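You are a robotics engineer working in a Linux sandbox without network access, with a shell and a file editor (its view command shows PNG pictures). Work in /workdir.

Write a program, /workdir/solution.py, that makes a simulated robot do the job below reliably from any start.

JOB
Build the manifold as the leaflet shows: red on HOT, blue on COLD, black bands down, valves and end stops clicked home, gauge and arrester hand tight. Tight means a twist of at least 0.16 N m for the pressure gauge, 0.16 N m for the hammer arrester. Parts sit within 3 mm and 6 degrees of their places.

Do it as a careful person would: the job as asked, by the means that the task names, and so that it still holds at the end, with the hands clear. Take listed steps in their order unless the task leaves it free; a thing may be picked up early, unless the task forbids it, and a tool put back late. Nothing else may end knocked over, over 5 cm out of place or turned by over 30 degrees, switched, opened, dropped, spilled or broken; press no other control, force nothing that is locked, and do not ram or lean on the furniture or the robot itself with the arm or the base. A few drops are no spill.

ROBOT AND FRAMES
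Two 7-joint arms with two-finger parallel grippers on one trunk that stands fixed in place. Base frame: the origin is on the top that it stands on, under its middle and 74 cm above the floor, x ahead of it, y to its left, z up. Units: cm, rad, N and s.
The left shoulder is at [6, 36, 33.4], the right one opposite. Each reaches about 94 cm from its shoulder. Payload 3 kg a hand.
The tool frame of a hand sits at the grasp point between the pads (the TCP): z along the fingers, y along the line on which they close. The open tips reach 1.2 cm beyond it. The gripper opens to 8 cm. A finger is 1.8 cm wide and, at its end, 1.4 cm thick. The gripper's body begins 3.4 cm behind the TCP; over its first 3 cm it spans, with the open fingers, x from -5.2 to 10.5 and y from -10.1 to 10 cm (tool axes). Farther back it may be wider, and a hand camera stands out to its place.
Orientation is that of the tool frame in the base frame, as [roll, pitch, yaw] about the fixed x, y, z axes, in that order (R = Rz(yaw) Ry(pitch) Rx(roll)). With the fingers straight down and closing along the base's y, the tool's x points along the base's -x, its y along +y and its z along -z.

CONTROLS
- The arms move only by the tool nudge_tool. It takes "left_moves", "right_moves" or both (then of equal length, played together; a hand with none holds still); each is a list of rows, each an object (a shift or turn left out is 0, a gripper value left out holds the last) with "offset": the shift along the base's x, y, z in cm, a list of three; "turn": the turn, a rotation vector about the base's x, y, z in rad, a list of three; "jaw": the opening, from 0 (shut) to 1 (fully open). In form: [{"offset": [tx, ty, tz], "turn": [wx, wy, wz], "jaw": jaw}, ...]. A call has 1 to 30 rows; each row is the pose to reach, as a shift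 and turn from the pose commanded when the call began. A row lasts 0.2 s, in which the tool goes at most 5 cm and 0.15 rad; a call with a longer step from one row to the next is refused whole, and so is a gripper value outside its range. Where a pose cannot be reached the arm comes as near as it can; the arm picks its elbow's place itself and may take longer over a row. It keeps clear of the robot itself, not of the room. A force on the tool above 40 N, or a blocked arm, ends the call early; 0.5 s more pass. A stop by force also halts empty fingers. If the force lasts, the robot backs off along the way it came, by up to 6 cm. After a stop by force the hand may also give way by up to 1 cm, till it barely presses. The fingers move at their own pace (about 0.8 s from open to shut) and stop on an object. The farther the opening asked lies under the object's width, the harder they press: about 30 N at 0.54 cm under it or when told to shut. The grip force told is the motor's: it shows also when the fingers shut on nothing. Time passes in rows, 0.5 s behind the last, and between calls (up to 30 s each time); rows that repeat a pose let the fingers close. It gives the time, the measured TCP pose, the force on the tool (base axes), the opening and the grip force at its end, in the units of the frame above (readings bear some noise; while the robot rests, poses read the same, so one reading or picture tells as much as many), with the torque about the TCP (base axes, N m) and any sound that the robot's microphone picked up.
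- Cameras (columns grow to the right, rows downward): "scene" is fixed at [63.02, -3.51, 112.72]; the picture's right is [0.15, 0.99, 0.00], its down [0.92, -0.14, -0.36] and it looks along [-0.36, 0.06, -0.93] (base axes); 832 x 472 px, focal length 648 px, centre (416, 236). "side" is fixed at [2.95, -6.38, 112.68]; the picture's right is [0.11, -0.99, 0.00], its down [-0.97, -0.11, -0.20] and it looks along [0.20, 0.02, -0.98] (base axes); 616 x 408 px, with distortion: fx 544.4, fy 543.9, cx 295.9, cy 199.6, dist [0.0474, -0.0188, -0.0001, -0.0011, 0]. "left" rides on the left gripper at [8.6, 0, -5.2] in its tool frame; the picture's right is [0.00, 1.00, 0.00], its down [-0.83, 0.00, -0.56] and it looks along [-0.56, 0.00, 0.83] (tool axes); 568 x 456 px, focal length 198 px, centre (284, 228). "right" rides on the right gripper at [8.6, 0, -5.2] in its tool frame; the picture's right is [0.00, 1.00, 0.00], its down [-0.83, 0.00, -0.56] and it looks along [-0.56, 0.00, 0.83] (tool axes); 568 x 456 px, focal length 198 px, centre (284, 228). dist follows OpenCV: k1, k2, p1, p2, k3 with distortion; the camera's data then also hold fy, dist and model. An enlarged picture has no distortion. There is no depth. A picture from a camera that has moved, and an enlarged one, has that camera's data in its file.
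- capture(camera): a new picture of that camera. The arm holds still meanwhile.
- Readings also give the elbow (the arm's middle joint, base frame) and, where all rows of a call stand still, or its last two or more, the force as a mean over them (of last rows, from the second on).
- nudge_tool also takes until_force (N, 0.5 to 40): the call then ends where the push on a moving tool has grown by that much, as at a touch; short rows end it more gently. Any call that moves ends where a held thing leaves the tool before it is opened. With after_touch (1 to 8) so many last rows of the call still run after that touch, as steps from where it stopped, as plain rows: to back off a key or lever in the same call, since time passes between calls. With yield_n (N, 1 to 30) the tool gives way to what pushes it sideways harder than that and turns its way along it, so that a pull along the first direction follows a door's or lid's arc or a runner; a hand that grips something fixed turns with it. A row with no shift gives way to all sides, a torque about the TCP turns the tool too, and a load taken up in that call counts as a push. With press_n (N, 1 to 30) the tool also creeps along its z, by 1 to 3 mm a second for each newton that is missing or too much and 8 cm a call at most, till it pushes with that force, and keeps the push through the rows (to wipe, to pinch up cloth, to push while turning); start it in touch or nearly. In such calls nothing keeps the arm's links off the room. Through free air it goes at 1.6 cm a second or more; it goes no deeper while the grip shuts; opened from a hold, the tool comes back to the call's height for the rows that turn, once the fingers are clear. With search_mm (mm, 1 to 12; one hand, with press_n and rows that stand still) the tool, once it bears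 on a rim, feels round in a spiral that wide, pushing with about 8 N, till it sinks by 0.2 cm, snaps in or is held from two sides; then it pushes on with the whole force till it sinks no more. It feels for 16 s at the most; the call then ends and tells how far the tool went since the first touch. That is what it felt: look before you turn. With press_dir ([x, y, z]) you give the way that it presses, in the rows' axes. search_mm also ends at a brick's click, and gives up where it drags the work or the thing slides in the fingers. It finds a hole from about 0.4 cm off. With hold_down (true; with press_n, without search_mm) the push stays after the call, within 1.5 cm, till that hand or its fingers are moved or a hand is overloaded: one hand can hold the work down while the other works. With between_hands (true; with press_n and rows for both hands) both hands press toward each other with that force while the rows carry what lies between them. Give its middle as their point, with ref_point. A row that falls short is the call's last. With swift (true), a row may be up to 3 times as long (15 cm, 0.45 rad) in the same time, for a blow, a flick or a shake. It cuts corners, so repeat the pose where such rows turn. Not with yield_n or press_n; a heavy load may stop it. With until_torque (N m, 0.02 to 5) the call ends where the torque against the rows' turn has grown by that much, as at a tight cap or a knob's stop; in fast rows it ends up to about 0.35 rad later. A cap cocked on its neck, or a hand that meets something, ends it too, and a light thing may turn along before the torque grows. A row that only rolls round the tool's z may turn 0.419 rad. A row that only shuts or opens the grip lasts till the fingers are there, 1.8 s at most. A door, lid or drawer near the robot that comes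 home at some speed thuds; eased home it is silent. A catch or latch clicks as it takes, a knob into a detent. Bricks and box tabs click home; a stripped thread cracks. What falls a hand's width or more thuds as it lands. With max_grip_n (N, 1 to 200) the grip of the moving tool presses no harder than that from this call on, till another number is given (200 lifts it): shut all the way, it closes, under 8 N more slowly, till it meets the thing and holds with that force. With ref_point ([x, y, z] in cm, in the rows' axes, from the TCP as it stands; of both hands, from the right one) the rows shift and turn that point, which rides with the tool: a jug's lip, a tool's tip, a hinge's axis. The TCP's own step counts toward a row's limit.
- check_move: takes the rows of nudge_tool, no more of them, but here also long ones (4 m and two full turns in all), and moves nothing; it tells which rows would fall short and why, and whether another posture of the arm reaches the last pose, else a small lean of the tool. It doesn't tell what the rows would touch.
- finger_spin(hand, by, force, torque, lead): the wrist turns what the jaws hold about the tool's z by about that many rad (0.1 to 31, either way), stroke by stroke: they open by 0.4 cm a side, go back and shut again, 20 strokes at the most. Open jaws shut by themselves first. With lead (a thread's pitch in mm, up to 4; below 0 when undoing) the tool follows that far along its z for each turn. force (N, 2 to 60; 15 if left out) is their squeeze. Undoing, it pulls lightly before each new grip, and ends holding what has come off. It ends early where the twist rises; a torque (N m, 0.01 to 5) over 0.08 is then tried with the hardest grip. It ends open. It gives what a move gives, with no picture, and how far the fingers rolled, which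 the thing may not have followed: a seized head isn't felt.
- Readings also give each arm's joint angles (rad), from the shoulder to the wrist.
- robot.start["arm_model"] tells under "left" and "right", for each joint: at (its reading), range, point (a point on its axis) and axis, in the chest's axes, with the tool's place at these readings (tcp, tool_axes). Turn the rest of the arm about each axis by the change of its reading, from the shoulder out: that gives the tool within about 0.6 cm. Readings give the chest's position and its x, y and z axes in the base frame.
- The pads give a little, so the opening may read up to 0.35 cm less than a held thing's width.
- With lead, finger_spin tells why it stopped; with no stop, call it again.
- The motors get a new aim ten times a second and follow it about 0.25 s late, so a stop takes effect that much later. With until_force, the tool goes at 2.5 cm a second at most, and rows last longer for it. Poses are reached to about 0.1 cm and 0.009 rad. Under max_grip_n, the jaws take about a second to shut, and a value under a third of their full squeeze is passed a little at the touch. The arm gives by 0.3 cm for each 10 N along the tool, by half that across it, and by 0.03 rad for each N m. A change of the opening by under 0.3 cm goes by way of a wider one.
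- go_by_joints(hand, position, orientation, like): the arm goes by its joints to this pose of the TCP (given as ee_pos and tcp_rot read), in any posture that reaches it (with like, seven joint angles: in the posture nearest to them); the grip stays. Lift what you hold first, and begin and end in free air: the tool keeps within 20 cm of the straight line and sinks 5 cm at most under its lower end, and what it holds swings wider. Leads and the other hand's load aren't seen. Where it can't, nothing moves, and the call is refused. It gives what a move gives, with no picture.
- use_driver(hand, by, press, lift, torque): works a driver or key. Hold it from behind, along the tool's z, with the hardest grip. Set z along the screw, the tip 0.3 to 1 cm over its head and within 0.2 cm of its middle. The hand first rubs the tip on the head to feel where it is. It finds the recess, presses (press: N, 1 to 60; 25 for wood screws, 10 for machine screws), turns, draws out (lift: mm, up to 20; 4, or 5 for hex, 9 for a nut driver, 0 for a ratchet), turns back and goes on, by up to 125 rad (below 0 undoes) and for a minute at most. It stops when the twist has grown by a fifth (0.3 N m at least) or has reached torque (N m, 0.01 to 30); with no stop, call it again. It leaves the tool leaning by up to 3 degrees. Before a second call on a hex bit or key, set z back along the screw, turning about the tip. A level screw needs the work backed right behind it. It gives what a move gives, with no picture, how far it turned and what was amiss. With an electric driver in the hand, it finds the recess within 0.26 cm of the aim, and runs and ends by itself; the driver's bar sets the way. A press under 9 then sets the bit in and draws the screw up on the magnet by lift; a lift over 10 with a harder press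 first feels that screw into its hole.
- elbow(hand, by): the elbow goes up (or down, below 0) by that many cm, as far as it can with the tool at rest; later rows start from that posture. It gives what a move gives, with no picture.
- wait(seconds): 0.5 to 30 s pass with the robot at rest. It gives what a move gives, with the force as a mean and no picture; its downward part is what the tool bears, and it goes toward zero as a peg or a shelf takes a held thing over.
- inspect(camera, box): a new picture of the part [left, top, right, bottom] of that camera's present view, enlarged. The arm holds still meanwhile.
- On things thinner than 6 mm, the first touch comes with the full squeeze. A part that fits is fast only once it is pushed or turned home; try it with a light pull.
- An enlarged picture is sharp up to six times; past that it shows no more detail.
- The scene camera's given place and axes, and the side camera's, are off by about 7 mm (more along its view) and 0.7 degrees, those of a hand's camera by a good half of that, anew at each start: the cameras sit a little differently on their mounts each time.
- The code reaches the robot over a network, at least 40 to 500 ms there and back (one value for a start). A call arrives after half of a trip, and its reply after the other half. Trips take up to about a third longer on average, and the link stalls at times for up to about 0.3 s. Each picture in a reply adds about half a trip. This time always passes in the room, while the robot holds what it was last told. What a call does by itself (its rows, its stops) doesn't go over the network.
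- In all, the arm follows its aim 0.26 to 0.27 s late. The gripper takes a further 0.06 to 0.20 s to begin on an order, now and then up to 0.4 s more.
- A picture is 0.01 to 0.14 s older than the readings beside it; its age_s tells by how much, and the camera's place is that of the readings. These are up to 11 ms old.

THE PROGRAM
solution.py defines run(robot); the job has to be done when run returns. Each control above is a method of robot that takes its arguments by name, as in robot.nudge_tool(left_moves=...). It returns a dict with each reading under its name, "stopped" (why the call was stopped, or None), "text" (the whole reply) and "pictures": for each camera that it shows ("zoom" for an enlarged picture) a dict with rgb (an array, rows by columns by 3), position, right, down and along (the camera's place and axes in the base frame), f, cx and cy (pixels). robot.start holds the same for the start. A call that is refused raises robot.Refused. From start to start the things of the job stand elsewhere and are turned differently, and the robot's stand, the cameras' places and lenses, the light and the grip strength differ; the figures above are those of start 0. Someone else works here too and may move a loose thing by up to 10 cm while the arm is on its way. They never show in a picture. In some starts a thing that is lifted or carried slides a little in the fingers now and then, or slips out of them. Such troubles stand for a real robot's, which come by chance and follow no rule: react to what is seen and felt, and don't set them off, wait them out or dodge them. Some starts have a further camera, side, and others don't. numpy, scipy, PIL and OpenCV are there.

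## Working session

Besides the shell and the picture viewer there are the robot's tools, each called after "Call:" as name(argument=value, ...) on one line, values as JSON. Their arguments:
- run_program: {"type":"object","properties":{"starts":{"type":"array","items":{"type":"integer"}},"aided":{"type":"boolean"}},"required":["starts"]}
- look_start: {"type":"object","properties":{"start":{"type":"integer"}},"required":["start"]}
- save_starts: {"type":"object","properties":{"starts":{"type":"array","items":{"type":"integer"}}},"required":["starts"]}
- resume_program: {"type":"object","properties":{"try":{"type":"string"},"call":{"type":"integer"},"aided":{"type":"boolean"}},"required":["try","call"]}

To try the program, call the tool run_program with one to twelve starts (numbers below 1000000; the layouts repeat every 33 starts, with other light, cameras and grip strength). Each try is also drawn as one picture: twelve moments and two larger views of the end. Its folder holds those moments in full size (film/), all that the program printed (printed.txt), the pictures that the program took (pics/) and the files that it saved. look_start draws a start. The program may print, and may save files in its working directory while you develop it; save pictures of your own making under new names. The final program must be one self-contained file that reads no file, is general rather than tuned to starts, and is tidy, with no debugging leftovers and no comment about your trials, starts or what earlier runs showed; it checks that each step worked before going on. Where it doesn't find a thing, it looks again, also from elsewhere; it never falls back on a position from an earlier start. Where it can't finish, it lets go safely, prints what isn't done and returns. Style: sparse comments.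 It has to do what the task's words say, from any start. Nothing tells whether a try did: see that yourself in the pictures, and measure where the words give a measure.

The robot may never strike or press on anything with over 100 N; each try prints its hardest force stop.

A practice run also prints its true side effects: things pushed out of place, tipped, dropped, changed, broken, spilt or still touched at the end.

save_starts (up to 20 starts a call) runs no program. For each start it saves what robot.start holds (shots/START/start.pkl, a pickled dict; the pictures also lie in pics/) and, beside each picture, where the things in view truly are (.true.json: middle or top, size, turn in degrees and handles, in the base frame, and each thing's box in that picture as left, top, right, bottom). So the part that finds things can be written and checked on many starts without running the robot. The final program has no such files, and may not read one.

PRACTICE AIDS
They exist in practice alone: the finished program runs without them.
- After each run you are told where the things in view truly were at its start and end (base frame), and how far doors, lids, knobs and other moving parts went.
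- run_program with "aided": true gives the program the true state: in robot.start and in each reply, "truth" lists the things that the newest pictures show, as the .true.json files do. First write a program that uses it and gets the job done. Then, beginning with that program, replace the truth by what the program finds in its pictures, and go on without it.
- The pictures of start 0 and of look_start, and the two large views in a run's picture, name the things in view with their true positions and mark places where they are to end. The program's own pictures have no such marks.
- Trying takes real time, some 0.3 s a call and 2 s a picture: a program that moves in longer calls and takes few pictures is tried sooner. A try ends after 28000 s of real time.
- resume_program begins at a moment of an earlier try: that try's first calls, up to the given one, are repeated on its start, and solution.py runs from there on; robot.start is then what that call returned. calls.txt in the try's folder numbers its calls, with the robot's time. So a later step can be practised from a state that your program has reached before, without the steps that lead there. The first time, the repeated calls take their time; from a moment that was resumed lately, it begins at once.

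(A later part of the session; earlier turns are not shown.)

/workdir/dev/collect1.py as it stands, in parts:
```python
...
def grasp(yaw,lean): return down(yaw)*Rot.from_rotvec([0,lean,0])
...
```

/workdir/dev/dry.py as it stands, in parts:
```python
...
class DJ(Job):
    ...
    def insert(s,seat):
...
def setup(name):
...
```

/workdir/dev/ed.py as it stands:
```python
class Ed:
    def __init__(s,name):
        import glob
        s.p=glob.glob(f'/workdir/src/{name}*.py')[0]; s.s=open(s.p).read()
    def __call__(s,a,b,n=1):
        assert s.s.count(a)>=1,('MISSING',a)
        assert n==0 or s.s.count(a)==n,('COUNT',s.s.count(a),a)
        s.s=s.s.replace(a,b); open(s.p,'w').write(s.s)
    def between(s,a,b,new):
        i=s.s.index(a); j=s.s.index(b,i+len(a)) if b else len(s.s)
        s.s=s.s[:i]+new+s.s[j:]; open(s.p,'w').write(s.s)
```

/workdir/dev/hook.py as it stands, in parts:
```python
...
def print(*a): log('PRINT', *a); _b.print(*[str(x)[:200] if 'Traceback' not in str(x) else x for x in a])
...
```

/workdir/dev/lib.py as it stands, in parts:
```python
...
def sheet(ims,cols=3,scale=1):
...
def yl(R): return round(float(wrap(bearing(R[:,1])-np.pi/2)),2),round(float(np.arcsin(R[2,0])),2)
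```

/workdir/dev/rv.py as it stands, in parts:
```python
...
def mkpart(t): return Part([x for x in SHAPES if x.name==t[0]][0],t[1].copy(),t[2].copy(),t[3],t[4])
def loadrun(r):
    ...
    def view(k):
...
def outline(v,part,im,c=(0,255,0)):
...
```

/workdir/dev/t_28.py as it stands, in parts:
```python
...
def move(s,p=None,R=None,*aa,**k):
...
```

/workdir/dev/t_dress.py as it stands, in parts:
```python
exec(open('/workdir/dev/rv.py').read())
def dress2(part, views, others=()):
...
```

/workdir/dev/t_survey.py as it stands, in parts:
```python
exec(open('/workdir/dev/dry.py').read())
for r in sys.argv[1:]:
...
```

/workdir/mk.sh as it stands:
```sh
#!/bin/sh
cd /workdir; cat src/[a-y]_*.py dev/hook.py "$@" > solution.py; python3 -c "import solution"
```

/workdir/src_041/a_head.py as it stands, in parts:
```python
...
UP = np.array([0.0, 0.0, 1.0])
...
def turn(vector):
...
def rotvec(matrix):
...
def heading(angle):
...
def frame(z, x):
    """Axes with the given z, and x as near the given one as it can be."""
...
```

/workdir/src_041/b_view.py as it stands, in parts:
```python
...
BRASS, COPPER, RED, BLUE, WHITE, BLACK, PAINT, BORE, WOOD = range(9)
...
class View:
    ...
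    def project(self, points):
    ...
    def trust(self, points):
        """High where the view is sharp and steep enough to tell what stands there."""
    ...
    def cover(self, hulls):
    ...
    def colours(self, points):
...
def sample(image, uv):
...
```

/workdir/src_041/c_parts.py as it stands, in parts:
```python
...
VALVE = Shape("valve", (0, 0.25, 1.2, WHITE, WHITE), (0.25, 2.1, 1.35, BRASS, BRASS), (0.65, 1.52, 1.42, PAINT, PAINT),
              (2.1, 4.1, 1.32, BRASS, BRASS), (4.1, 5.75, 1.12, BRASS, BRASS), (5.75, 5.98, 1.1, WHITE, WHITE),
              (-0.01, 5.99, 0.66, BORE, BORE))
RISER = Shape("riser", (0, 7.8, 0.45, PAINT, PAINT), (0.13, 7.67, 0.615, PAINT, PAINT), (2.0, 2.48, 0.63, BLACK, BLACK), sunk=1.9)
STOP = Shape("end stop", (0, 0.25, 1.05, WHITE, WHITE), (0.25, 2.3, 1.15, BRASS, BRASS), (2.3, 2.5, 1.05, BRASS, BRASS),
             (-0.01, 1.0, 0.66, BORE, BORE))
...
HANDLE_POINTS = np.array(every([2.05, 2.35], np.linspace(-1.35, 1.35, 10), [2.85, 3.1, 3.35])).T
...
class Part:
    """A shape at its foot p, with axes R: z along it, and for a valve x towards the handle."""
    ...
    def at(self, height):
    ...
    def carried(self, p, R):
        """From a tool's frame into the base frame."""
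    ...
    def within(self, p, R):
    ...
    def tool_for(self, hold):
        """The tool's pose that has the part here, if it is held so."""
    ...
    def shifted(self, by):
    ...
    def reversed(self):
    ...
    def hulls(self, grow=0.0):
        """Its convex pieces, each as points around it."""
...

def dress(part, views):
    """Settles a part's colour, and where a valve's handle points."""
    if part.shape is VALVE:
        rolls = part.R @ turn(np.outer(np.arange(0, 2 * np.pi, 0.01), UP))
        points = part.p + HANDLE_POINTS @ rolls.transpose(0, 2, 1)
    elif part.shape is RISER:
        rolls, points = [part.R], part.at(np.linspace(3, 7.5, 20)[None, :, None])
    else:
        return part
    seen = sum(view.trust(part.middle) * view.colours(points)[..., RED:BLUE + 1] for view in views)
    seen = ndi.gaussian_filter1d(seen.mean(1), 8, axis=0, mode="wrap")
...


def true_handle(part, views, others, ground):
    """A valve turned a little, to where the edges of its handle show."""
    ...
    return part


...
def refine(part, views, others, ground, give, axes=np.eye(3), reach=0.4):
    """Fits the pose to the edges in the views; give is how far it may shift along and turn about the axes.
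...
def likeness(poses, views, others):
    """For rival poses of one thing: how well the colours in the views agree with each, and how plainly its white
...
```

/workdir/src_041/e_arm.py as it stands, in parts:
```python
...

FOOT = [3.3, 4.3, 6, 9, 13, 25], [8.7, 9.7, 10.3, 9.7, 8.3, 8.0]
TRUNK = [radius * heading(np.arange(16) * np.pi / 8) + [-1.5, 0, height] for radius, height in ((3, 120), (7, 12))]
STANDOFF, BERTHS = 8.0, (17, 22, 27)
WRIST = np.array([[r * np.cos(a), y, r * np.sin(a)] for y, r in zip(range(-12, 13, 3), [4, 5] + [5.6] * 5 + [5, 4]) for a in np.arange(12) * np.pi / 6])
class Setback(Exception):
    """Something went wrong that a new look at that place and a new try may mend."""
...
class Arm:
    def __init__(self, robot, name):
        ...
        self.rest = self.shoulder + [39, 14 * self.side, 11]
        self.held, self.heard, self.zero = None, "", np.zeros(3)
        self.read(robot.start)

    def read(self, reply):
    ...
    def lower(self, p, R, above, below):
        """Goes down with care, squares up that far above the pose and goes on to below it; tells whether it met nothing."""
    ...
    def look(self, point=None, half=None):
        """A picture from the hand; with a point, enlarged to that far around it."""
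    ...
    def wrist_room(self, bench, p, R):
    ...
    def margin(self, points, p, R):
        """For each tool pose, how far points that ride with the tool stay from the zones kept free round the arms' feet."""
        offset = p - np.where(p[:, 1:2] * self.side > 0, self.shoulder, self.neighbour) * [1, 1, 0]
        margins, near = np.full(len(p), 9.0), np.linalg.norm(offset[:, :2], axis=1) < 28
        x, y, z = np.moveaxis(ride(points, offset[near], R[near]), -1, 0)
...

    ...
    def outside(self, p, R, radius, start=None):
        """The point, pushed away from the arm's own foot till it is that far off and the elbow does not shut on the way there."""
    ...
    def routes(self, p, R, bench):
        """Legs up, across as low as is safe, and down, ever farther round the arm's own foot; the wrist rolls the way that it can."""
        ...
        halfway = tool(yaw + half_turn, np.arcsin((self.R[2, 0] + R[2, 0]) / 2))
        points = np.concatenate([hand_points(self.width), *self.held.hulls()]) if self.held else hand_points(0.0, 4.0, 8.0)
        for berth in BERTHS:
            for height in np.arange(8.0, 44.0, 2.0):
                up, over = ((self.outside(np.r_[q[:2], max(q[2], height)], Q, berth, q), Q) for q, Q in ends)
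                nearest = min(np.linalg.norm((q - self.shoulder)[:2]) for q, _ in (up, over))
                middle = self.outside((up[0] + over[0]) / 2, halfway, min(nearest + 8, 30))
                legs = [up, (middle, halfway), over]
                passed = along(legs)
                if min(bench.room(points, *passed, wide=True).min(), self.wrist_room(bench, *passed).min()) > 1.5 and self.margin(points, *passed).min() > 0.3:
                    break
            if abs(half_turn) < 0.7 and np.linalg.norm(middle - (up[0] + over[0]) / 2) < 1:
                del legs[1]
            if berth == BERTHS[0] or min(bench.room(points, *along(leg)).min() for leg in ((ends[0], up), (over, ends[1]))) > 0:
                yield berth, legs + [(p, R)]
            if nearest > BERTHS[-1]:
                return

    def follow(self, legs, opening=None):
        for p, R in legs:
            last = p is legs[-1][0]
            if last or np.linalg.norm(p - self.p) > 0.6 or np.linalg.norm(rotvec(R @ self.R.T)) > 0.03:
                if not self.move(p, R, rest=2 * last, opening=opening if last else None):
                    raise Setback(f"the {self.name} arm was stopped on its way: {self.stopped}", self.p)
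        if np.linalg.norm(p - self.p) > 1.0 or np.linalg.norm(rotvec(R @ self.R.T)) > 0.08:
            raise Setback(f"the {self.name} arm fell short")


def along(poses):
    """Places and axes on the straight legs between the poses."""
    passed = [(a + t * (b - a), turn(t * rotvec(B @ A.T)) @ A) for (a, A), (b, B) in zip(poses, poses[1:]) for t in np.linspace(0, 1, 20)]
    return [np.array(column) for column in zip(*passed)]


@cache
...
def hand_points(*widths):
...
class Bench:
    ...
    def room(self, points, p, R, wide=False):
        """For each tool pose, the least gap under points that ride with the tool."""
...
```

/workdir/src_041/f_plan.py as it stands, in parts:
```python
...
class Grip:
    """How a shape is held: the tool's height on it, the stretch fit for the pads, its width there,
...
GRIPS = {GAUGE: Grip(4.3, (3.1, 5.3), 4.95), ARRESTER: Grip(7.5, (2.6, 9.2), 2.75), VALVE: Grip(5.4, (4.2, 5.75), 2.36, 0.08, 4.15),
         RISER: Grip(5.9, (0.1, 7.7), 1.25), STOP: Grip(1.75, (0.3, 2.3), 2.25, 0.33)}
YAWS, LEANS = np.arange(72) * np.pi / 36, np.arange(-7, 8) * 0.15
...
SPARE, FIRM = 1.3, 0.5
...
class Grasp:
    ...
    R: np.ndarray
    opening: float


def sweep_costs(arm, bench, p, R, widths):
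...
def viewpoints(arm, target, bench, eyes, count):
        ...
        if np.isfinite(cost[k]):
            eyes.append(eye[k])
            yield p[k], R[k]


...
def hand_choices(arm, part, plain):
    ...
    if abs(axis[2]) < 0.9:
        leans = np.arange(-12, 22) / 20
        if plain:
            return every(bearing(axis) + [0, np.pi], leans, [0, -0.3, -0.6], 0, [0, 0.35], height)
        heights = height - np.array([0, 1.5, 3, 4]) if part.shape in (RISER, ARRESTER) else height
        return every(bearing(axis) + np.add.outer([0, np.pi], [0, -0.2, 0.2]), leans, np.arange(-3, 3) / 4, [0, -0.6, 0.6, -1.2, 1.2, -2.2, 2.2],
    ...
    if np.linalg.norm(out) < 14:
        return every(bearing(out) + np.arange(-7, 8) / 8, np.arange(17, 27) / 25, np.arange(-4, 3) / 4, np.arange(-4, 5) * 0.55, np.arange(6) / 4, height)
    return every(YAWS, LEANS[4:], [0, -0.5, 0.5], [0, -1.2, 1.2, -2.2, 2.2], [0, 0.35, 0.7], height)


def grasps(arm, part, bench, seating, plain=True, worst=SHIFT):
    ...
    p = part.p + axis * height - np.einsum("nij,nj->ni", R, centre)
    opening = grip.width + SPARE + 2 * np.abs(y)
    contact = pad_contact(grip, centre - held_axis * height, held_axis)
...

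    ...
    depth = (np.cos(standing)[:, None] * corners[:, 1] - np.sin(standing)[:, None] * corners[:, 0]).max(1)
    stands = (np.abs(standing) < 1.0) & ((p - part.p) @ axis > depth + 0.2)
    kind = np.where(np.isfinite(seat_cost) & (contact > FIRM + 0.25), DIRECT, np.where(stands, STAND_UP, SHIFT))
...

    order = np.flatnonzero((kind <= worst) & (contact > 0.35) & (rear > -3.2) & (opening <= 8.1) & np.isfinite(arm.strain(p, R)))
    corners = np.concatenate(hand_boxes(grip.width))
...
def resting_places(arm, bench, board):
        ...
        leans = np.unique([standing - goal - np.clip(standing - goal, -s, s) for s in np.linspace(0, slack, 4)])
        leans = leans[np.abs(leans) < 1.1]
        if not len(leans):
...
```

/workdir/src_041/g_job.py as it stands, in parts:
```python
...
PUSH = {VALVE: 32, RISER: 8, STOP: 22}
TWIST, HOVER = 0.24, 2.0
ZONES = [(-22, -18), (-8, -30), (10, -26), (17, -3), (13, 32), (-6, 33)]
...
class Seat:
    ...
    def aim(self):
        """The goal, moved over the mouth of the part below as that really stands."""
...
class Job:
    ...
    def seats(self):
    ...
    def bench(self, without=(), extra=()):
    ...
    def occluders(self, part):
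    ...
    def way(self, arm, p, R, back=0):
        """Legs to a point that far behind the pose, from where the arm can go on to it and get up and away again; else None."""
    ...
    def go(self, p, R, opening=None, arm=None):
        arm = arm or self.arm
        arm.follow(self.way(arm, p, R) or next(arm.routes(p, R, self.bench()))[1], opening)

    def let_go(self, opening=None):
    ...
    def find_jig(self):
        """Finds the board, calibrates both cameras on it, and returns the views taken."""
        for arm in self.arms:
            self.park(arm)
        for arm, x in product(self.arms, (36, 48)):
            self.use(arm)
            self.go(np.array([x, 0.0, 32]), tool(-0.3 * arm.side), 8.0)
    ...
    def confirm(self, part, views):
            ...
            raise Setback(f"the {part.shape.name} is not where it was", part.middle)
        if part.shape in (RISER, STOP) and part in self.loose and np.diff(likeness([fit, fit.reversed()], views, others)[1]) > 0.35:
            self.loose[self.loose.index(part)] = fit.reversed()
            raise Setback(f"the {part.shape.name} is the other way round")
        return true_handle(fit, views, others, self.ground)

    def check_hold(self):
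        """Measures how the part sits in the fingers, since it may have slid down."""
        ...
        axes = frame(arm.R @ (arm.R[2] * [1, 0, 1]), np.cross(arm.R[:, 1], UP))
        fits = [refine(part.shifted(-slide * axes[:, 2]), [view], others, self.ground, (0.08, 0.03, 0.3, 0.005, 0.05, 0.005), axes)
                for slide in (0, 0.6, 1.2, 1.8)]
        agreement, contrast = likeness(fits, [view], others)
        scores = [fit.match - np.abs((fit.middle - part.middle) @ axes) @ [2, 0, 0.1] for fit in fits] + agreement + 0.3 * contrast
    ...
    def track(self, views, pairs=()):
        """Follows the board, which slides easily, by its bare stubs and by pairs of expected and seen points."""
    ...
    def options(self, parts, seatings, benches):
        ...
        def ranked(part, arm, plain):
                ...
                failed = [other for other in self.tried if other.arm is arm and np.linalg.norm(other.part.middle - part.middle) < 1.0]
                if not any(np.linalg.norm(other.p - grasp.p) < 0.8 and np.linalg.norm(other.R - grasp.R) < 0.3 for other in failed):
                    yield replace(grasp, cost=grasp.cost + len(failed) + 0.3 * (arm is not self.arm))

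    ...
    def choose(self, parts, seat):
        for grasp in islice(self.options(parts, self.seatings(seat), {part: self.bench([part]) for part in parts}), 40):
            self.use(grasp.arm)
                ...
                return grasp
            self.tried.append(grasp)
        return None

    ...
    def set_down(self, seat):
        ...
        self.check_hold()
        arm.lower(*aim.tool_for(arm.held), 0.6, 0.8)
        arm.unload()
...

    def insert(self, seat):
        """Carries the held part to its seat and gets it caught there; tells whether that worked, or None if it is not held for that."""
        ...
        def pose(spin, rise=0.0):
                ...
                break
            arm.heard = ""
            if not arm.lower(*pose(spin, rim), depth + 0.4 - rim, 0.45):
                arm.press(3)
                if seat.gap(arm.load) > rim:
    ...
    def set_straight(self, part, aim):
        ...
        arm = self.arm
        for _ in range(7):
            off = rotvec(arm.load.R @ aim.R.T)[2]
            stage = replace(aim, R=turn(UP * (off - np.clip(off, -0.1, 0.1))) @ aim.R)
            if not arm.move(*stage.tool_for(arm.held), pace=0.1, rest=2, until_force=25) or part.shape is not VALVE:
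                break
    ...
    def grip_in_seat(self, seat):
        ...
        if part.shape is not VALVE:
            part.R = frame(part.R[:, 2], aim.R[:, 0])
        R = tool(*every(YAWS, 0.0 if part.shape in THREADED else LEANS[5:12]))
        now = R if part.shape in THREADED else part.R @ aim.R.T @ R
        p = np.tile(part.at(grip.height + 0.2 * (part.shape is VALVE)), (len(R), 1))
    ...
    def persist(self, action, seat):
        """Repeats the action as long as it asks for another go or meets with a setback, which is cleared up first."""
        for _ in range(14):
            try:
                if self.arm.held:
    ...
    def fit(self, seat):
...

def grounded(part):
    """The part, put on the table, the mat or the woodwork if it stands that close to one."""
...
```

```bash
cd /workdir && cp -r src src_042 && python3 - <<'E'
exec(open('/workdir/dev/ed.py').read())
e=Ed('c_')
e.between('def dress(part, views):','def true_handle','''def dress(part, views, lead=0.0):
    """Settles a part's colour, and where a valve's handle points; it takes a lead of that much to overrule what the part has."""
    if part.shape is VALVE:
        rolls = part.R @ turn(np.outer(np.arange(0, 2 * np.pi, 0.01), UP))
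        points, band = part.p + HANDLE_POINTS @ rolls.transpose(0, 2, 1), part.hulls(0.15)[2:3]
    elif part.shape is RISER:
        rolls, points, band = [part.R], part.at(np.linspace(3, 7.5, 20)[None, :, None]), []
    else:
        return part
    seen = sum(view.trust(part.middle) * view.colours(points)[..., RED:BLUE + 1]
               * (1 - sample(view.cover(band).view(np.uint8), view.project(points)))[..., None] for view in views)
    seen = ndi.gaussian_filter1d(seen.mean(1), 8, axis=0, mode="wrap")
    if lead:
        seen[0, part.colour - RED] += lead
    roll, colour = np.unravel_index(seen.argmax(), seen.shape)
    return replace(part, R=rolls[roll], colour=RED + int(colour))


''')
e=Ed('e_')
e('FOOT = [3.3, 4.3, 6, 9, 13, 25], [8.7, 9.7, 10.3, 9.7, 8.3, 8.0]','FOOT = [2.6, 3.3, 4.3, 6, 9, 11, 14], [8.27, 10.18, 10.25, 9.88, 9.82, 8.37, 8.29]')
e('''self.shoulder, self.neighbour) * [1, 1, 0]
''','''self.shoulder, self.neighbour) * [1, 0.983, 0]
''')
e('STANDOFF, BERTHS = 8.0, (17, 22, 27)','STANDOFF, BERTHS, SLIDE = 8.0, (17, 22, 27), 2.2')
e('''self.held, self.heard, self.zero = None, "", np.zeros(3)''','''self.held, self.heard, self.zero, self.bumps = None, "", np.zeros(3), []''')
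e.between('        points = np.concatenate([hand_points(self.width), *self.held.hulls()])','    def follow(','''        points = np.concatenate([hand_points(self.width), *self.held.hulls()]) if self.held else hand_points(0.0, 4.0, 8.0)

        def rooms(passed, wide=False):
            return bench.room(points, *passed, wide), self.wrist_room(bench, *passed)

        def clear_above(low, high):
            return all(room.min() > min(room[0], 0) - 0.05 for room in rooms(along([low, high])))

        def clear_across(passed):
            load = bench.room(np.concatenate(self.held.hulls()), *passed, wide=True).min() if self.held else np.inf
            return min(np.min(rooms(passed, True)), load - SLIDE) > 1.5 and self.margin(points, *passed).min() > 0.3 and not self.bumped(*passed)

        for berth in BERTHS:
            for height in np.arange(8.0, 44.0, 2.0):
                up, over = ((self.outside(np.r_[q[:2], max(q[2], height)], Q, berth, q), Q) for q, Q in ends)
                nearest = min(np.linalg.norm((q - self.shoulder)[:2]) for q, _ in (up, over))
                middle = self.outside((up[0] + over[0]) / 2, halfway, min(nearest + 8, 30))
                legs = [up, (middle, halfway), over]
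                if clear_across(along(legs)) and clear_above(ends[0], up) and clear_above(ends[1], over):
                    break
            if abs(half_turn) < 0.7 and np.linalg.norm(middle - (up[0] + over[0]) / 2) < 1:
                del legs[1]
            lands = clear_above(ends[1], over) and not self.bumped(*along([over, ends[1]]))
            if lands and (berth == BERTHS[0] or clear_above(ends[0], up)):
                yield berth, legs + [(p, R)]
            if nearest > BERTHS[-1]:
                return

    def bumped(self, p, R):
        """Whether any of these poses is like one at which the arm has met something."""
        return any(((np.linalg.norm(p - q, axis=1) < 2) & (np.linalg.norm(R - Q, axis=(1, 2)) < 0.4)).any() for q, Q in self.bumps)

''')
e('''                    raise Setback(f"the {self.name} arm was stopped on its way''','''                    self.bumps.append((self.p, self.R))
                    raise Setback(f"the {self.name} arm was stopped on its way''')
e=Ed('f_')
e('STOP: Grip(1.75, (0.3, 2.3), 2.25, 0.33)}','STOP: Grip(1.45, (0.3, 2.3), 2.25, 0.33, 0.25)}')
e('''    opening: float
''','''    opening: float
    scope: float = 1.0
''')
e('''            eyes.append(eye[k])
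''','''            eyes.append(eye[k])
            cost += 10 * (np.linalg.norm(eye - eye[k], axis=1) < 6)
''')
e('''        leans = np.arange(-12, 22) / 20
''','''        leans, height = np.arange(-12, 22) / 20, height + 0.3 * (part.shape is STOP)
''')
e('height - np.array([0, 1.5, 3, 4]) if','height - np.array([0, -1.4, 1.5, 3, 4]) if')
e('np.arange(17, 27) / 25, np.arange(-4, 3) / 4, np.arange(-4, 5) * 0.55, np.arange(6) / 4, height)',
  'np.arange(16, 27) / 25, np.arange(-4, 3) / 4, np.arange(-5, 6) / 2, np.arange(6) / 4, height)')
e('opening = grip.width + SPARE + 2 * np.abs(y)','opening = np.minimum(grip.width + SPARE + 2 * np.abs(y), 8)')
e('(opening <= 8.1) &','(opening - 2 * np.abs(y) > grip.width + 0.7) &')
e('stands = (np.abs(standing) < 1.0) &','stands = (np.abs(standing) < 1.3) &')
e('leans = leans[np.abs(leans) < 1.1]','leans = leans[np.abs(leans) < 1.35]')
e=Ed('g_')
e('TWIST, HOVER = 0.24, 2.0','TWIST, HOVER = 0.24, SLIDE + 0.8')
e('''        arm.follow(self.way(arm, p, R) or next(arm.routes(p, R, self.bench()))[1], opening)
''','''        legs = self.way(arm, p, R) or next((legs for _, legs in arm.routes(p, R, self.bench())), None)
        if legs is None:
            raise Setback(f"the {arm.name} arm finds no free way")
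        arm.follow(legs, opening)
''')
e.between('        if part.shape in (RISER, STOP) and part in self.loose','        return true_handle(fit','''        if part in self.loose:
            flipped = part.shape in (RISER, STOP) and np.diff(likeness([fit, fit.reversed()], views, others)[1]) > 0.35
            seen = fit.reversed() if flipped else dress(fit, views, 0.35)
            if seen.colour != fit.colour or np.linalg.norm(rotvec(seen.R @ fit.R.T)) > 0.25:
                self.loose[self.loose.index(part)] = seen
                raise Setback(f"the {part.shape.name} is not as it seemed")
''')
e.between('        fits = [refine(part.shifted(-slide * axes[:, 2])','        agreement, contrast','''        fits = []
        for tilts in ([0], [-0.15, 0.15, -0.3, 0.3, -0.45, 0.45]):
            for tilt, slide in product(tilts, np.arange(5) * 0.6) if max((fit.match for fit in fits), default=0) < 0.65 else ():
                guess = part.shifted(-arm.p - slide * axes[:, 2]).carried(arm.p, turn(tilt * arm.R[:, 1]))
                fits.append(refine(guess, [view], others, self.ground, (0.08, 0.03, 0.3, 0.005, 0.05, 0.005), axes))
''')
e('''np.linalg.norm(other.p - grasp.p) < 0.8 and np.linalg.norm(other.R - grasp.R) < 0.3 for other in failed):
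                    yield replace(grasp, cost=grasp.cost + len(failed) + 0.3''','''np.linalg.norm(other.p - grasp.p) < 0.8 * other.scope and np.linalg.norm(other.R - grasp.R) < 0.3 * other.scope
                           for other in failed):
                    yield replace(grasp, cost=grasp.cost + sum(other.scope for other in failed) + 0.3''')
e('for part in parts}), 40):','for part in parts}), 80):')
e('''            self.tried.append(grasp)
        return None''','''            self.tried.append(replace(grasp, scope=0.5))
        return None''')
e('arm.lower(*aim.tool_for(arm.held), 0.6, 0.8)','arm.lower(*aim.tool_for(arm.held), 0.6, 2.5)')
e('''        for _ in range(14):
            try:''','''        for arm in self.arms:
            arm.bumps.clear()
        for _ in range(14):
            try:''')
E
sed -n '/def check_hold/,/def track/p' src/g_job.py
```

```text
    def check_hold(self):
        """Measures how the part sits in the fingers, since it may have slid down."""
        arm, part = self.arm, self.arm.load
        view, others = arm.look(part.middle - UP * 0.5, part.shape.length / 2 + 1.7), self.occluders(part)
        axes = frame(arm.R @ (arm.R[2] * [1, 0, 1]), np.cross(arm.R[:, 1], UP))
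        fits = []
        for tilts in ([0], [-0.15, 0.15, -0.3, 0.3, -0.45, 0.45]):
            for tilt, slide in product(tilts, np.arange(5) * 0.6) if max((fit.match for fit in fits), default=0) < 0.65 else ():
                guess = part.shifted(-arm.p - slide * axes[:, 2]).carried(arm.p, turn(tilt * arm.R[:, 1]))
                fits.append(refine(guess, [view], others, self.ground, (0.08, 0.03, 0.3, 0.005, 0.05, 0.005), axes))
        agreement, contrast = likeness(fits, [view], others)
        scores = [fit.match - np.abs((fit.middle - part.middle) @ axes) @ [2, 0, 0.1] for fit in fits] + agreement + 0.3 * contrast
        fit = fits[np.argmax(scores)]
        if fit.match > 0.4:
            arm.held = true_handle(fit, [view], others, self.ground).within(arm.p, arm.R)
        return fit.match > 0.4

    def track(self, views, pairs=()):
```

```bash
cd /workdir && python3 - <<'E'
exec(open('/workdir/dev/ed.py').read())
e=Ed('g_')
e.between('    def check_hold(self):','    def track(','''    def check_hold(self):
        """Measures how the part sits in the fingers, since it may have slid down or been knocked askew."""
        arm, part = self.arm, self.arm.load
        view, others = arm.look(part.middle - UP * 0.8, part.shape.length / 2 + 1.9), self.occluders(part)
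        axes = frame(arm.R @ (arm.R[2] * [1, 0, 1]), np.cross(arm.R[:, 1], UP))
        fits, scores = [], []
        for tilts in ([0], [-0.15, 0.15, -0.3, 0.3, -0.45, 0.45]):
            for tilt, slide in product(tilts, np.arange(5) * 0.6):
                guess = part.shifted(-arm.p - slide * axes[:, 2]).carried(arm.p, turn(tilt * arm.R[:, 1]))
                fit = refine(guess, [view], others, self.ground, (0.08, 0.03, 0.3, 0.005, 0.05, 0.005), axes)
                aside, _, down = (fit.middle - guess.middle) @ axes - [0, 0, slide]
                fits.append(fit)
                scores.append(fit.match - 2 * abs(aside) - 0.1 * abs(down) - 0.3 * abs(tilt))
            if max(fit.match for fit in fits) > 0.65:
                break
        agreement, contrast = likeness(fits, [view], others)
        fit = fits[np.argmax(scores + agreement + 0.3 * contrast)]
        if fit.match > 0.4:
            arm.held = true_handle(fit, [view], others, self.ground).within(arm.p, arm.R)
        return fit.match > 0.4

''')
E
cat > dev/t_hold2.py <<'E'
exec(open('/workdir/dev/rv.py').read())
ims=[]
for n in sys.argv[1:]:
    d,view,b,ground=loadrun(n); out=[]
    j=Job(FakeRobot); j.board,j.ground=b,ground; a=j.arm
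    for k,q in enumerate(d['views']):
        for note in q['notes']:
            if note[0]=='hold':
                old,prior=mkpart(note[1]),mkpart(note[2]); v=view(k); a.p,a.R=q['p'],q['R']; a.held=prior.within(a.p,a.R); a.look=lambda *x:v
                t=time.time(); ok=j.check_hold(); f=a.load; t=time.time()-t
                if np.linalg.norm(f.p-old.p)>.12 or not ok:
                    out.append('v%d %s d%s m%.2f>%.2f tilt%.2f %.1fs'%(k,f.shape.name[:3],(f.p-old.p).round(1),old.match,f.match,np.arccos(f.R[2,2]),t))
                    im=outline(v,f,v.rgb.copy()); cv2.putText(im,n[-2:]+' %d'%k,(5,25),0,.8,(255,255,0),2); ims.append(im)
    print(n,*out,sep='\n  ',flush=True)
if ims: sheet(ims[:12],4,.6)
E
timeout 570 python3 dev/t_hold2.py 041_start26 041_start31 041_start10 041_start24 041_start8 041_start28 037_start10
```

```text
041_start26
  v107 ris d[ 0.2 -2.5  0.3] m0.57>0.77 tilt0.33 3.3s
  v108 ris d[ 0.2 -2.8  0.8] m0.47>0.98 tilt0.36 2.8s
  v109 ris d[ 1.4 -2.4  0.7] m0.53>1.00 tilt0.37 4.1s
041_start31
  v60 val d[ 0.1 -0.1  0.1] m0.72>0.65 tilt0.05 0.2s
  v81 ris d[ 0.3 -1.  -1.4] m0.60>0.90 tilt0.16 3.6s
  v82 ris d[ 0.5 -2.1  0.5] m0.52>0.98 tilt0.30 2.0s
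  v83 ris d[-1.3 -1.2  0.5] m0.48>1.00 tilt0.23 3.2s
041_start10
  v68 val d[ 0.1 -0.1  0.5] m0.67>0.69 tilt0.03 0.2s
041_start24
  v121 end d[-0.1  0.2  0.1] m0.83>0.62 tilt0.16 0.6s
  v139 end d[0.2 0.4 0.2] m0.52>0.60 tilt0.04 0.7s
041_start8
041_start28
037_start10
```

View /workdir/v/a.png

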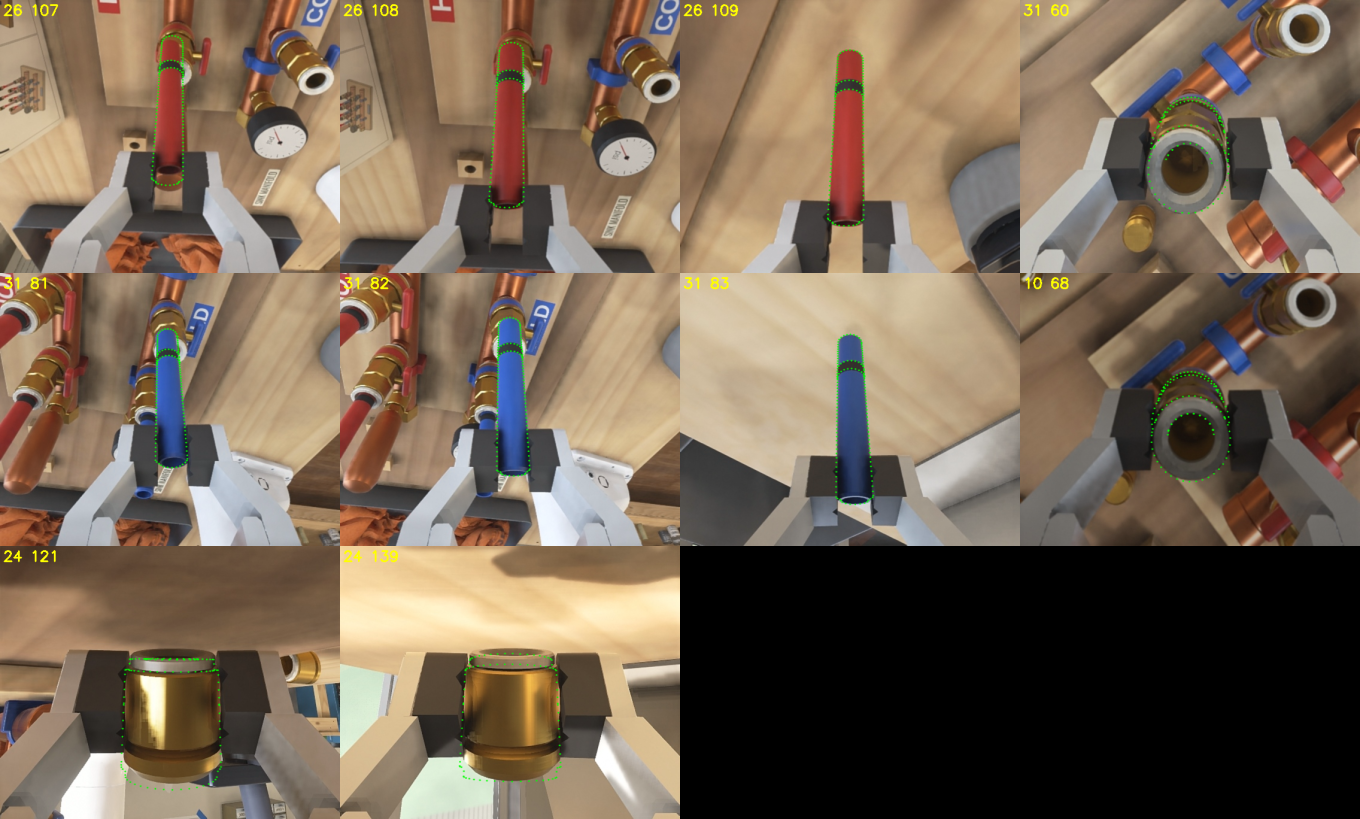

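```bash
cd /workdir && cat > dev/t_hold3.py <<'E'
exec(open('/workdir/dev/rv.py').read())
lk=likeness
def likeness(fits,*a):
    r=lk(fits,*a)
    for f,x,y in list(zip(fits,*r))[:5]: print('   ',(f.p-prior.p).round(2),'m%.2f ag%.2f c%.2f'%(f.match,x,y),np.degrees(rotvec(f.R@prior.R.T)).round(1))
    return r
for n,k in (('041_start24',121),('041_start24',139),('041_start10',68),('041_start31',60)):
    d,view,b,ground=loadrun(n)
    j=Job(FakeRobot); j.board,j.ground=b,ground; a=j.arm; q=d['views'][k]; note=[x for x in q['notes'] if x[0]=='hold'][0]
    old,prior=mkpart(note[1]),mkpart(note[2]); v=view(k); a.p,a.R=q['p'],q['R']; a.held=prior.within(a.p,a.R); a.look=lambda *x:v
    print(n,k,'old',(old.p-prior.p).round(2),old.match,yl(a.R)); j.check_hold(); print('  new',(a.load.p-prior.p).round(2))
E
timeout 570 python3 dev/t_hold3.py; grep -B3 -A6 "hold v121\|hold v139" runs/041_start24/log.txt | cut -c1-170;  grep -B2 -A8 "hold v68" runs/041_start10/log.txt | cut -c1-170
```

```text
041_start24 121 old [0. 0. 0.] 0.8254716981132075 (2.1, -0.49)
    [-0.04  0.07  0.15] m0.33 ag0.40 c0.16 [ 3.2  1.8 -0. ]
    [-0.  -0.  -0.6] m0.00 ag0.16 c-0.17 [-0.  0.  0.]
    [-0.01 -0.   -1.2 ] m0.00 ag-0.10 c-0.15 [-0.  0.  0.]
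    [-0.01 -0.   -1.8 ] m0.00 ag-0.34 c-0.10 [-0.  0.  0.]
    [-0.01 -0.01 -2.4 ] m0.00 ag-0.56 c-0.02 [-0.  0.  0.]
  new [-0.11  0.19  0.13]
041_start24 139 old [-0.   -0.   -0.02] 0.5178571428571429 (1.05, -0.45)
    [-0.   -0.   -0.02] m0.50 ag0.48 c-0.00 [-0.3  0.2 -0. ]
    [ 0.    0.01 -0.68] m0.34 ag0.23 c0.16 [ 0.4 -0.2  0. ]
    [ 0.01  0.02 -0.71] m0.32 ag0.22 c0.18 [ 0.7 -0.4  0. ]
    [ 0.  -0.  -1.8] m0.00 ag-0.30 c-0.05 [ 0.  0. -0.]
    [ 0.  -0.  -2.4] m0.00 ag-0.55 c-0.04 [ 0.  0. -0.]
  new [0.21 0.37 0.13]
041_start10 68 old [-0.01  0.02 -0.5 ] 0.6701030927835051 (-0.69, 0.74)
    [ 0.12 -0.1  -0.01] m0.69 ag0.27 c0.34 [-1.1 -1.3 -0. ]
    [ 0.13 -0.11 -0.37] m0.81 ag0.27 c0.35 [-0.7 -0.9 -0. ]
    [ 0.04 -0.03 -0.98] m0.53 ag0.27 c0.36 [0.7 0.8 0. ]
    [ 0.02  0.   -1.57] m0.58 ag0.26 c0.36 [1.4 1.7 0. ]
    [ 0.04 -0.02 -2.14] m0.61 ag0.23 c0.30 [1.5 1.9 0. ]
  new [ 0.12 -0.1  -0.01]
041_start31 60 old [-0.03  0.03 -0.05] 0.7191011235955056 (-0.71, 0.73)
    [ 0.11 -0.1   0.06] m0.65 ag0.30 c0.42 [-1.7 -2.  -0. ]
    [ 0.   -0.01 -0.35] m0.67 ag0.33 c0.42 [0.5 0.5 0. ]
    [ 0.05 -0.04 -0.93] m0.60 ag0.29 c0.36 [0.3 0.3 0. ]
    [ 0.11 -0.09 -1.49] m0.60 ag0.23 c0.16 [-0.1 -0.2 -0. ]
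    [ 0.11 -0.09 -1.81] m0.62 ag0.22 c0.24 [0.6 0.7 0. ]
  new [ 0.11 -0.1   0.06]
[1180 2066]   insert end stop 2 on COLD None 30.42,-31.54,-13.69
[1180 2066] set_down
[1186 2077]   joints right -1.62,0.50,1.15,2.96,-0.45,0.43,-2.07 30.41,-33.93,4.39 y2.10 l-0.49 roll 1.46
[1187 2077]   hold v121 False d 0.00,0.00,0.00 -0.00,0.00,-0.00 m0.83 y2.10 l-0.49
[1191 2084]   touch 30.46,-33.93,1.15 F 0.83,0.10,1.61
[1194 2089]   put end(30.53,-33.98,0.90 m0.83) y2.10 l-0.49
[1198 2096]   joints right -2.42,0.73,2.35,2.22,-0.50,1.49,0.11 45.05,-49.99,44.39 y0.00 l0.00 roll -0.44
[1198 2096]   unwind right -2.42,0.73,2.35,2.22,-0.50,1.49,0.11
[1199 2101]    -> -0.37,-0.46,0.02,2.25,0.01,1.35,-0.35
[1200 2101] GRASP right end(30.53,-33.98,0.90 m0.83) y0.61 l0.45 cost 1.8 open 3.5
--
[1339 2317]   held end(0.45,0.00,1.36 ax -0.70,-0.00,-0.71 m0.80) w 2.19
[1340 2319]   insert end stop 3 on COLD None 27.54,-24.18,-13.86
[1340 2319] set_down
[1347 2328]   hold v139 True d 0.01,0.00,0.02 -0.00,0.29,0.00 m0.52 y1.05 l-0.45
[1355 2341]   touch 58.63,-34.11,0.27 F 0.38,0.07,0.52
[1357 2344]   put end(58.53,-33.96,0.00 m0.80) y1.05 l-0.45
[1358 2344] GRASP right end(58.53,-33.96,0.00 m0.80) y0.79 l0.00 cost 0.1 open 3.5
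[1362 2349]   confirm v140 0.01,-0.30,-0.01 m0.92
[1366 2356]   confirm v141 0.01,-0.30,-0.02 m0.93
[1367 2358]   stopped: stopped in row 3 (right hand): the held thing left the tool; the commanded pose is now the measured one
[541 1049] GRASP left bval(24.06,32.07,0.90 m0.66) y-0.70 l0.75 cost 3.6 open 3.7
[551 1064]   held bval(-3.81,-0.00,4.17 ax 0.68,-0.00,-0.74 m0.88) w 2.33
[559 1072]   hold v68 True d -0.32,-0.00,0.38 0.25,0.95,-0.29 m0.67 y-0.69 l0.74
[586 1108]   insert valve 3 on COLD True 0.08,-0.01,-0.44
[600 1122]   track 0.05,-0.01,0.00 0.0014
[600 1122] inspect v71 valve 1 on COLD True d -0.01,0.01,0.10 r 0.12,-0.28,1.60 m0.70 | T -0.05,-0.01,0.12 y-91 t0
[600 1122] inspect v71 valve 2 on COLD True d 0.01,-0.02,-0.01 r -0.50,-0.29,0.82 m0.66 | T -0.05,-0.01,0.02 y-89 t0
[600 1122] inspect v71 valve 3 on COLD True d -0.04,0.04,0.03 r -0.84,-1.04,2.24 m0.72 | T -0.06,-0.01,0.02 y-89 t1
[605 1133] GRASP right rris(45.00,-34.53,0.90 m0.85) y0.79 l0.00 cost 0.8 open 2.5
[616 1148]   held rris(-0.06,-0.00,5.85 ax 0.00,0.00,-1.00 m0.97) w 1.19
[623 1158]   hold v74 True d 0.01,-0.03,0.01 0.08,-0.07,0.00 m0.95 y1.72 l0.00
```

```bash
cd /workdir && python3 - <<'E'
exec(open('/workdir/dev/ed.py').read())
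e=Ed('g_')
e('if max(fit.match for fit in fits) > 0.65:','if max(fit.match for fit in fits) > (0.85 if part.shape is RISER else 0.55):')
e('    def insert(self, seat):','    def insert(self, seat, plans=3):')
e('''                break
            arm.heard = ""
''','''                break
            if np.linalg.norm(rotvec(pose(spin)[1] @ arm.R.T)) > 0.15 and plans > 1:
                return self.insert(seat, plans - 1)
            arm.heard = ""
''')
e('''        for _ in range(7):
            off = rotvec(arm.load.R @ aim.R.T)[2]
''','''        for _ in range(7 + int(10 * abs(rotvec(part.R @ aim.R.T)[2]))):
            off = rotvec(arm.load.R @ aim.R.T)[2]
''')
e('''            part.R = frame(part.R[:, 2], aim.R[:, 0])
''','''            part.R = frame(part.R[:, 2], aim.R[:, 0])
        aim = turned_towards(aim, part, 1.1)
''')
e('''            off = rotvec(arm.load.R @ aim.R.T)[2]
            stage = replace(aim, R=turn(UP * (off - np.clip(off, -0.1, 0.1))) @ aim.R)
            if not arm.move(*stage.tool_for(arm.held), pace''','''            if not arm.move(*turned_towards(aim, arm.load, 0.1).tool_for(arm.held), pace''')
e('''def grounded(part):''','''def turned_towards(aim, part, most):
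    """The aim, turned about the upright till the part is at most that far from it."""
    off = rotvec(part.R @ aim.R.T)[2]
    return replace(aim, R=turn(UP * (off - np.clip(off, -most, most))) @ aim.R)


def grounded(part):''')
E
./mk.sh; (timeout 280 python3 dev/dry.py 041_start21 041_start28 041_start18 > /tmp/d1.txt 2>&1 &  timeout 280 python3 dev/dry.py 041_start23 041_start26 041_start24 > /tmp/d2.txt 2>&1; wait); cat /tmp/d1.txt /tmp/d2.txt; timeout 100 python3 dev/t_28.py
```

```text
   end(17.2,-37.2,1.2) r 25.5 (0.4, 0.8) -0.2,2.5,1.4 mg 0.26 -> put 29.5,-29.0,2.1  (-0.26, 0.8)
   end(29.5,-29.0,2.1) r 1.8 (0.96, 0.45) -0.1,-0.0,0.2 mg 8.67 -> in end stop 3 on COLD (2.37, 0.45)
041_start21 ok 337 calls 34 s
   end(18.6,-32.5,1.1 ax -1.0,-0.0,-0.0) r 40.1 (-0.19, 0.7) -0.2,-2.1,0.8 mg -0.11 -> put 61.4,-34.0,1.1 0.7,-0.7,-0.0 (2.36, 0.42)
   end(61.4,-34.0,1.1 ax 0.7,-0.7,-0.0) r 6.5 (-0.79, 0.8) -0.1,-0.0,0.6 mg 9.00 -> in end stop 3 on COLD (2.01, -0.77)
041_start28 ok 333 calls 30 s
   end(49.6,-6.0,2.1) r 6.7 (2.62, 0.45) 0.4,-0.0,0.9 mg 9.00 -> put 58.5,-32.0,1.2  (-0.26, 0.45)
   gau(46.5,29.1,3.6) l 1.8 (-0.96, 0.0) 0.0,0.0,0.0 mg 9.00 -> in gauge on COLD (-1.25, 0.0)
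   arr(56.1,38.0,1.2 ax 1.0,-0.0,-0.0) l 14.6 (-0.04, 0.55) -3.4,0.6,-1.1 mg 9.00 -> in arrester on HOT (-1.74, -1.06)
   end(14.2,-21.6,1.1 ax -1.0,-0.0,0.0) r 25.7 (0.05, 0.7) -0.2,0.0,0.8 mg 0.26 -> put 56.5,-32.0,1.1 1.0,-0.3,-0.0 (2.88, 0.36)
   end(56.5,-32.0,1.1 ax 1.0,-0.3,-0.0) r 6.5 (-0.26, 0.8) -0.1,-0.0,0.6 mg 9.00 -> in end stop 3 on COLD (2.29, -0.77)
041_start18 ok 365 calls 37 s
   end(16.9,-35.8,1.2) r 30.4 (0.52, 0.8) -0.2,2.5,1.4 mg -0.18 -> put 29.5,-33.0,2.1  (-1.05, 0.8)
   end(29.5,-33.0,2.1) r 1.8 (0.52, 0.45) -0.1,-0.0,0.2 mg 6.73 -> in end stop 3 on COLD (2.32, 0.45)
041_start23 ok 347 calls 32 s
041_start26 ok 317 calls 25 s
   end(14.2,-22.9,1.1 ax -1.0,0.0,0.0) r 28.1 (0.16, 0.7) -0.2,-0.1,0.8 mg 1.08 -> put 56.5,-34.0,1.1 0.7,-0.7,-0.0 (2.36, 0.36)
   end(56.5,-34.0,1.1 ax 0.7,-0.7,-0.0) r 6.5 (-0.79, 0.8) -0.1,0.0,0.6 mg 9.00 -> in end stop 3 on COLD (2.29, -0.77)
041_start24 ok 333 calls 28 s
22.9,-32.0,10.0 (-0.2, 0.75) wrist 30.2,-36.3,30.8 0.7,0.2,-0.6 room 23.3 7.6 roll -1.11
31.1,-32.3,10.0 (0.69, 0.8) wrist 35.9,-23.2,30.0 0.8,0.0,-0.6 room 16.0 7.6 roll -0.31
29.4,-34.0,10.0 (1.57, 0.86) wrist 21.5,-20.8,26.4 0.9,0.3,-0.3 room 15.3 7.3 roll 0.33
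29.4,-34.0,6.1 (1.57, 0.86) wrist 21.5,-20.8,22.5 0.9,0.3,-0.3 room 11.4 3.4 roll 0.33
29.4,-34.0,3.7 (1.57, 0.86) wrist 21.5,-20.8,20.1 0.9,0.3,-0.3 room 9.0 1.0 roll 0.33
29.4,-34.0,0.6 (1.57, 0.86) wrist 21.5,-20.8,17.0 0.9,0.3,-0.3 room 5.9 -2.1 roll 0.33
29.4,-34.0,0.6 (1.57, 0.86) wrist 21.5,-20.8,17.0 0.9,0.3,-0.3 room 5.9 -4.1 roll 0.33
29.4,-27.9,5.8 (1.57, 0.86) wrist 22.1,-15.3,22.9 0.8,0.4,-0.4 room 12.2 -3.4 roll 0.20
 -> put 29.4,-34.0,2.0 -0.0,-1.0,0.0 (1.57, 0.86)
```

```bash
cd /workdir && cat > dev/t_lie.py <<'E'
exec(open('/workdir/dev/dry.py').read())
for shape,cases in ((RISER,((17,-4.8,.6,2.1),(45,-12,.6+2.8,0),(56,-20,.615,.4),(25,-25,1.5,1))),(VALVE,((30,25,2.3,1),(56,20,1.4,2.5)))):
  for x,y,z,a in cases:
    j=setup('041_start26'); seat=j.steps[3][0] if shape is RISER else j.steps[1][0]
    for s in j.seats[:j.seats.index(seat)]: s.part,s.fast=s.goal,True
    j.loose=[p for p in j.loose if p.shape is STOP]+[Part(shape,np.array([x,y,z]),frame(heading(np.float64(a)),UP),RED)]; j.loud=True
    t=time.time()
    try: j.persist(j.fit,seat); print('ok',time.time()-t)
    except (Stuck,Setback) as e: print('STUCK',e)
E
timeout 500 python3 dev/t_lie.py 2>&1 | cut -c1-200
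```

```text
   ris(15.0,-1.4,0.6 ax -0.5,0.9,0.0) r 21.1 (2.1, 0.05) -4.0,-0.0,0.8 mg 9.00 -> put 15.5,-4.0,0.6 -0.3,1.0,0.0 (1.83, 0.05)
   ris(15.5,-4.0,0.6 ax -0.3,1.0,0.0) r 21.2 (1.83, 0.05) -4.0,-0.0,0.8 mg 9.00 -> put 15.5,-4.0,0.6 -0.3,1.0,0.0 (1.83, 0.05)
   ris(15.5,-4.0,0.6 ax -0.3,1.0,0.0) r 21.2 (1.83, 0.05) -4.0,0.0,0.8 mg 9.00 -> put 15.5,-4.0,0.6 -0.3,1.0,0.0 (1.83, 0.05)
   ris(15.5,-4.0,0.6 ax -0.3,1.0,0.0) r 21.2 (1.83, 0.05) -4.0,-0.0,0.8 mg 9.00 -> put 15.5,-4.0,0.6 -0.3,1.0,0.0 (1.83, 0.05)
   ris(15.5,-4.0,0.6 ax -0.3,1.0,0.0) r 21.2 (1.83, 0.05) -4.0,0.0,0.8 mg 9.00 -> put 15.5,-4.0,0.6 -0.3,1.0,0.0 (1.83, 0.05)
   ris(15.5,-4.0,0.6 ax -0.3,1.0,0.0) r 21.2 (1.83, 0.05) -4.0,0.0,0.8 mg 9.00 -> put 15.5,-4.0,0.6 -0.3,1.0,0.0 (1.83, 0.05)
   ris(15.5,-4.0,0.6 ax -0.3,1.0,0.0) r 21.2 (1.83, 0.05) -4.0,0.0,0.8 mg 9.00 -> put 15.5,-4.0,0.6 -0.3,1.0,0.0 (1.83, 0.05)
   ris(15.5,-4.0,0.6 ax -0.3,1.0,0.0) r 21.2 (1.83, 0.05) -4.0,0.0,0.8 mg 9.00 -> put 15.5,-4.0,0.6 -0.3,1.0,0.0 (1.83, 0.05)
   ris(15.5,-4.0,0.6 ax -0.3,1.0,0.0) r 21.2 (1.83, 0.05) -4.0,0.0,0.8 mg 9.00 -> put 15.5,-4.0,0.6 -0.3,1.0,-0.0 (1.83, 0.05)
   ris(15.5,-4.0,0.6 ax -0.3,1.0,-0.0) r 21.2 (1.83, 0.05) -4.0,0.0,0.8 mg 9.00 -> put 15.5,-4.0,0.6 -0.3,1.0,-0.0 (1.83, 0.05)
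   ris(15.5,-4.0,0.6 ax -0.3,1.0,-0.0) r 21.2 (1.83, 0.05) -4.0,0.0,0.8 mg 9.00 -> put 15.5,-4.0,0.6 -0.3,1.0,-0.0 (1.83, 0.05)
   ris(15.5,-4.0,0.6 ax -0.3,1.0,-0.0) r 21.2 (1.83, 0.05) -4.0,0.0,0.8 mg 9.00 -> put 15.5,-4.0,0.6 -0.3,1.0,-0.0 (1.83, 0.05)
   ris(15.5,-4.0,0.6 ax -0.3,1.0,-0.0) r 21.2 (1.83, 0.05) -4.0,0.0,0.8 mg 9.00 -> put 15.5,-4.0,0.6 -0.3,1.0,-0.0 (1.83, 0.05)
   ris(15.5,-4.0,0.6 ax -0.3,1.0,-0.0) r 21.2 (1.83, 0.05) -4.0,0.0,0.8 mg 9.00 -> put 15.5,-4.0,0.6 -0.3,1.0,-0.0 (1.83, 0.05)
STUCK too much went wrong with the riser 1 on HOT
   ris(48.9,-12.0,3.4 ax 1.0,0.0,0.0) r 9.3 (0.0, 0.5) 0.7,0.0,1.0 mg 9.00 -> in riser 1 on HOT (2.27, -1.07)
ok 7.303878307342529
STUCK no riser is in sight and in reach
   ris(27.1,-21.7,1.5 ax 0.5,0.8,0.0) r 22.0 (1.0, 0.2) 0.0,-0.0,1.0 mg 7.71 -> put 15.5,-2.0,0.6 0.5,0.9,-0.0 (1.05, 0.2)
   ris(15.5,-2.0,0.6 ax 0.5,0.9,-0.0) r 10.8 (1.05, 0.55) -2.0,-0.0,-0.1 mg 9.00 -> in riser 1 on HOT (2.36, -1.02)
ok 8.903313159942627
   val(31.6,27.5,2.3 ax 0.5,0.8,0.0) l 11.1 (1.0, 0.8) -0.1,-0.0,0.2 mg 9.01 -> put 33.5,28.0,3.9  (-2.62, -0.77)
   val(33.5,28.0,3.9) l 2.1 (1.05, 0.6) -0.1,0.0,0.2 mg 9.00 -> in valve 1 on HOT (-2.62, 0.6)
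ok 3.212595224380493
   val(53.6,21.8,1.4 ax -0.8,0.6,0.0) l 18.8 (-0.44, -0.2) -0.0,0.0,1.0 mg 9.00 -> put 15.5,6.0,3.0  (-1.31, 1.34)
   val(15.5,6.0,3.0) l 0.7 (-0.35, 0.15) -0.0,-0.0,0.1 mg 9.00 -> in valve 1 on HOT (-2.18, 0.15)
ok 3.8910675048828125
```

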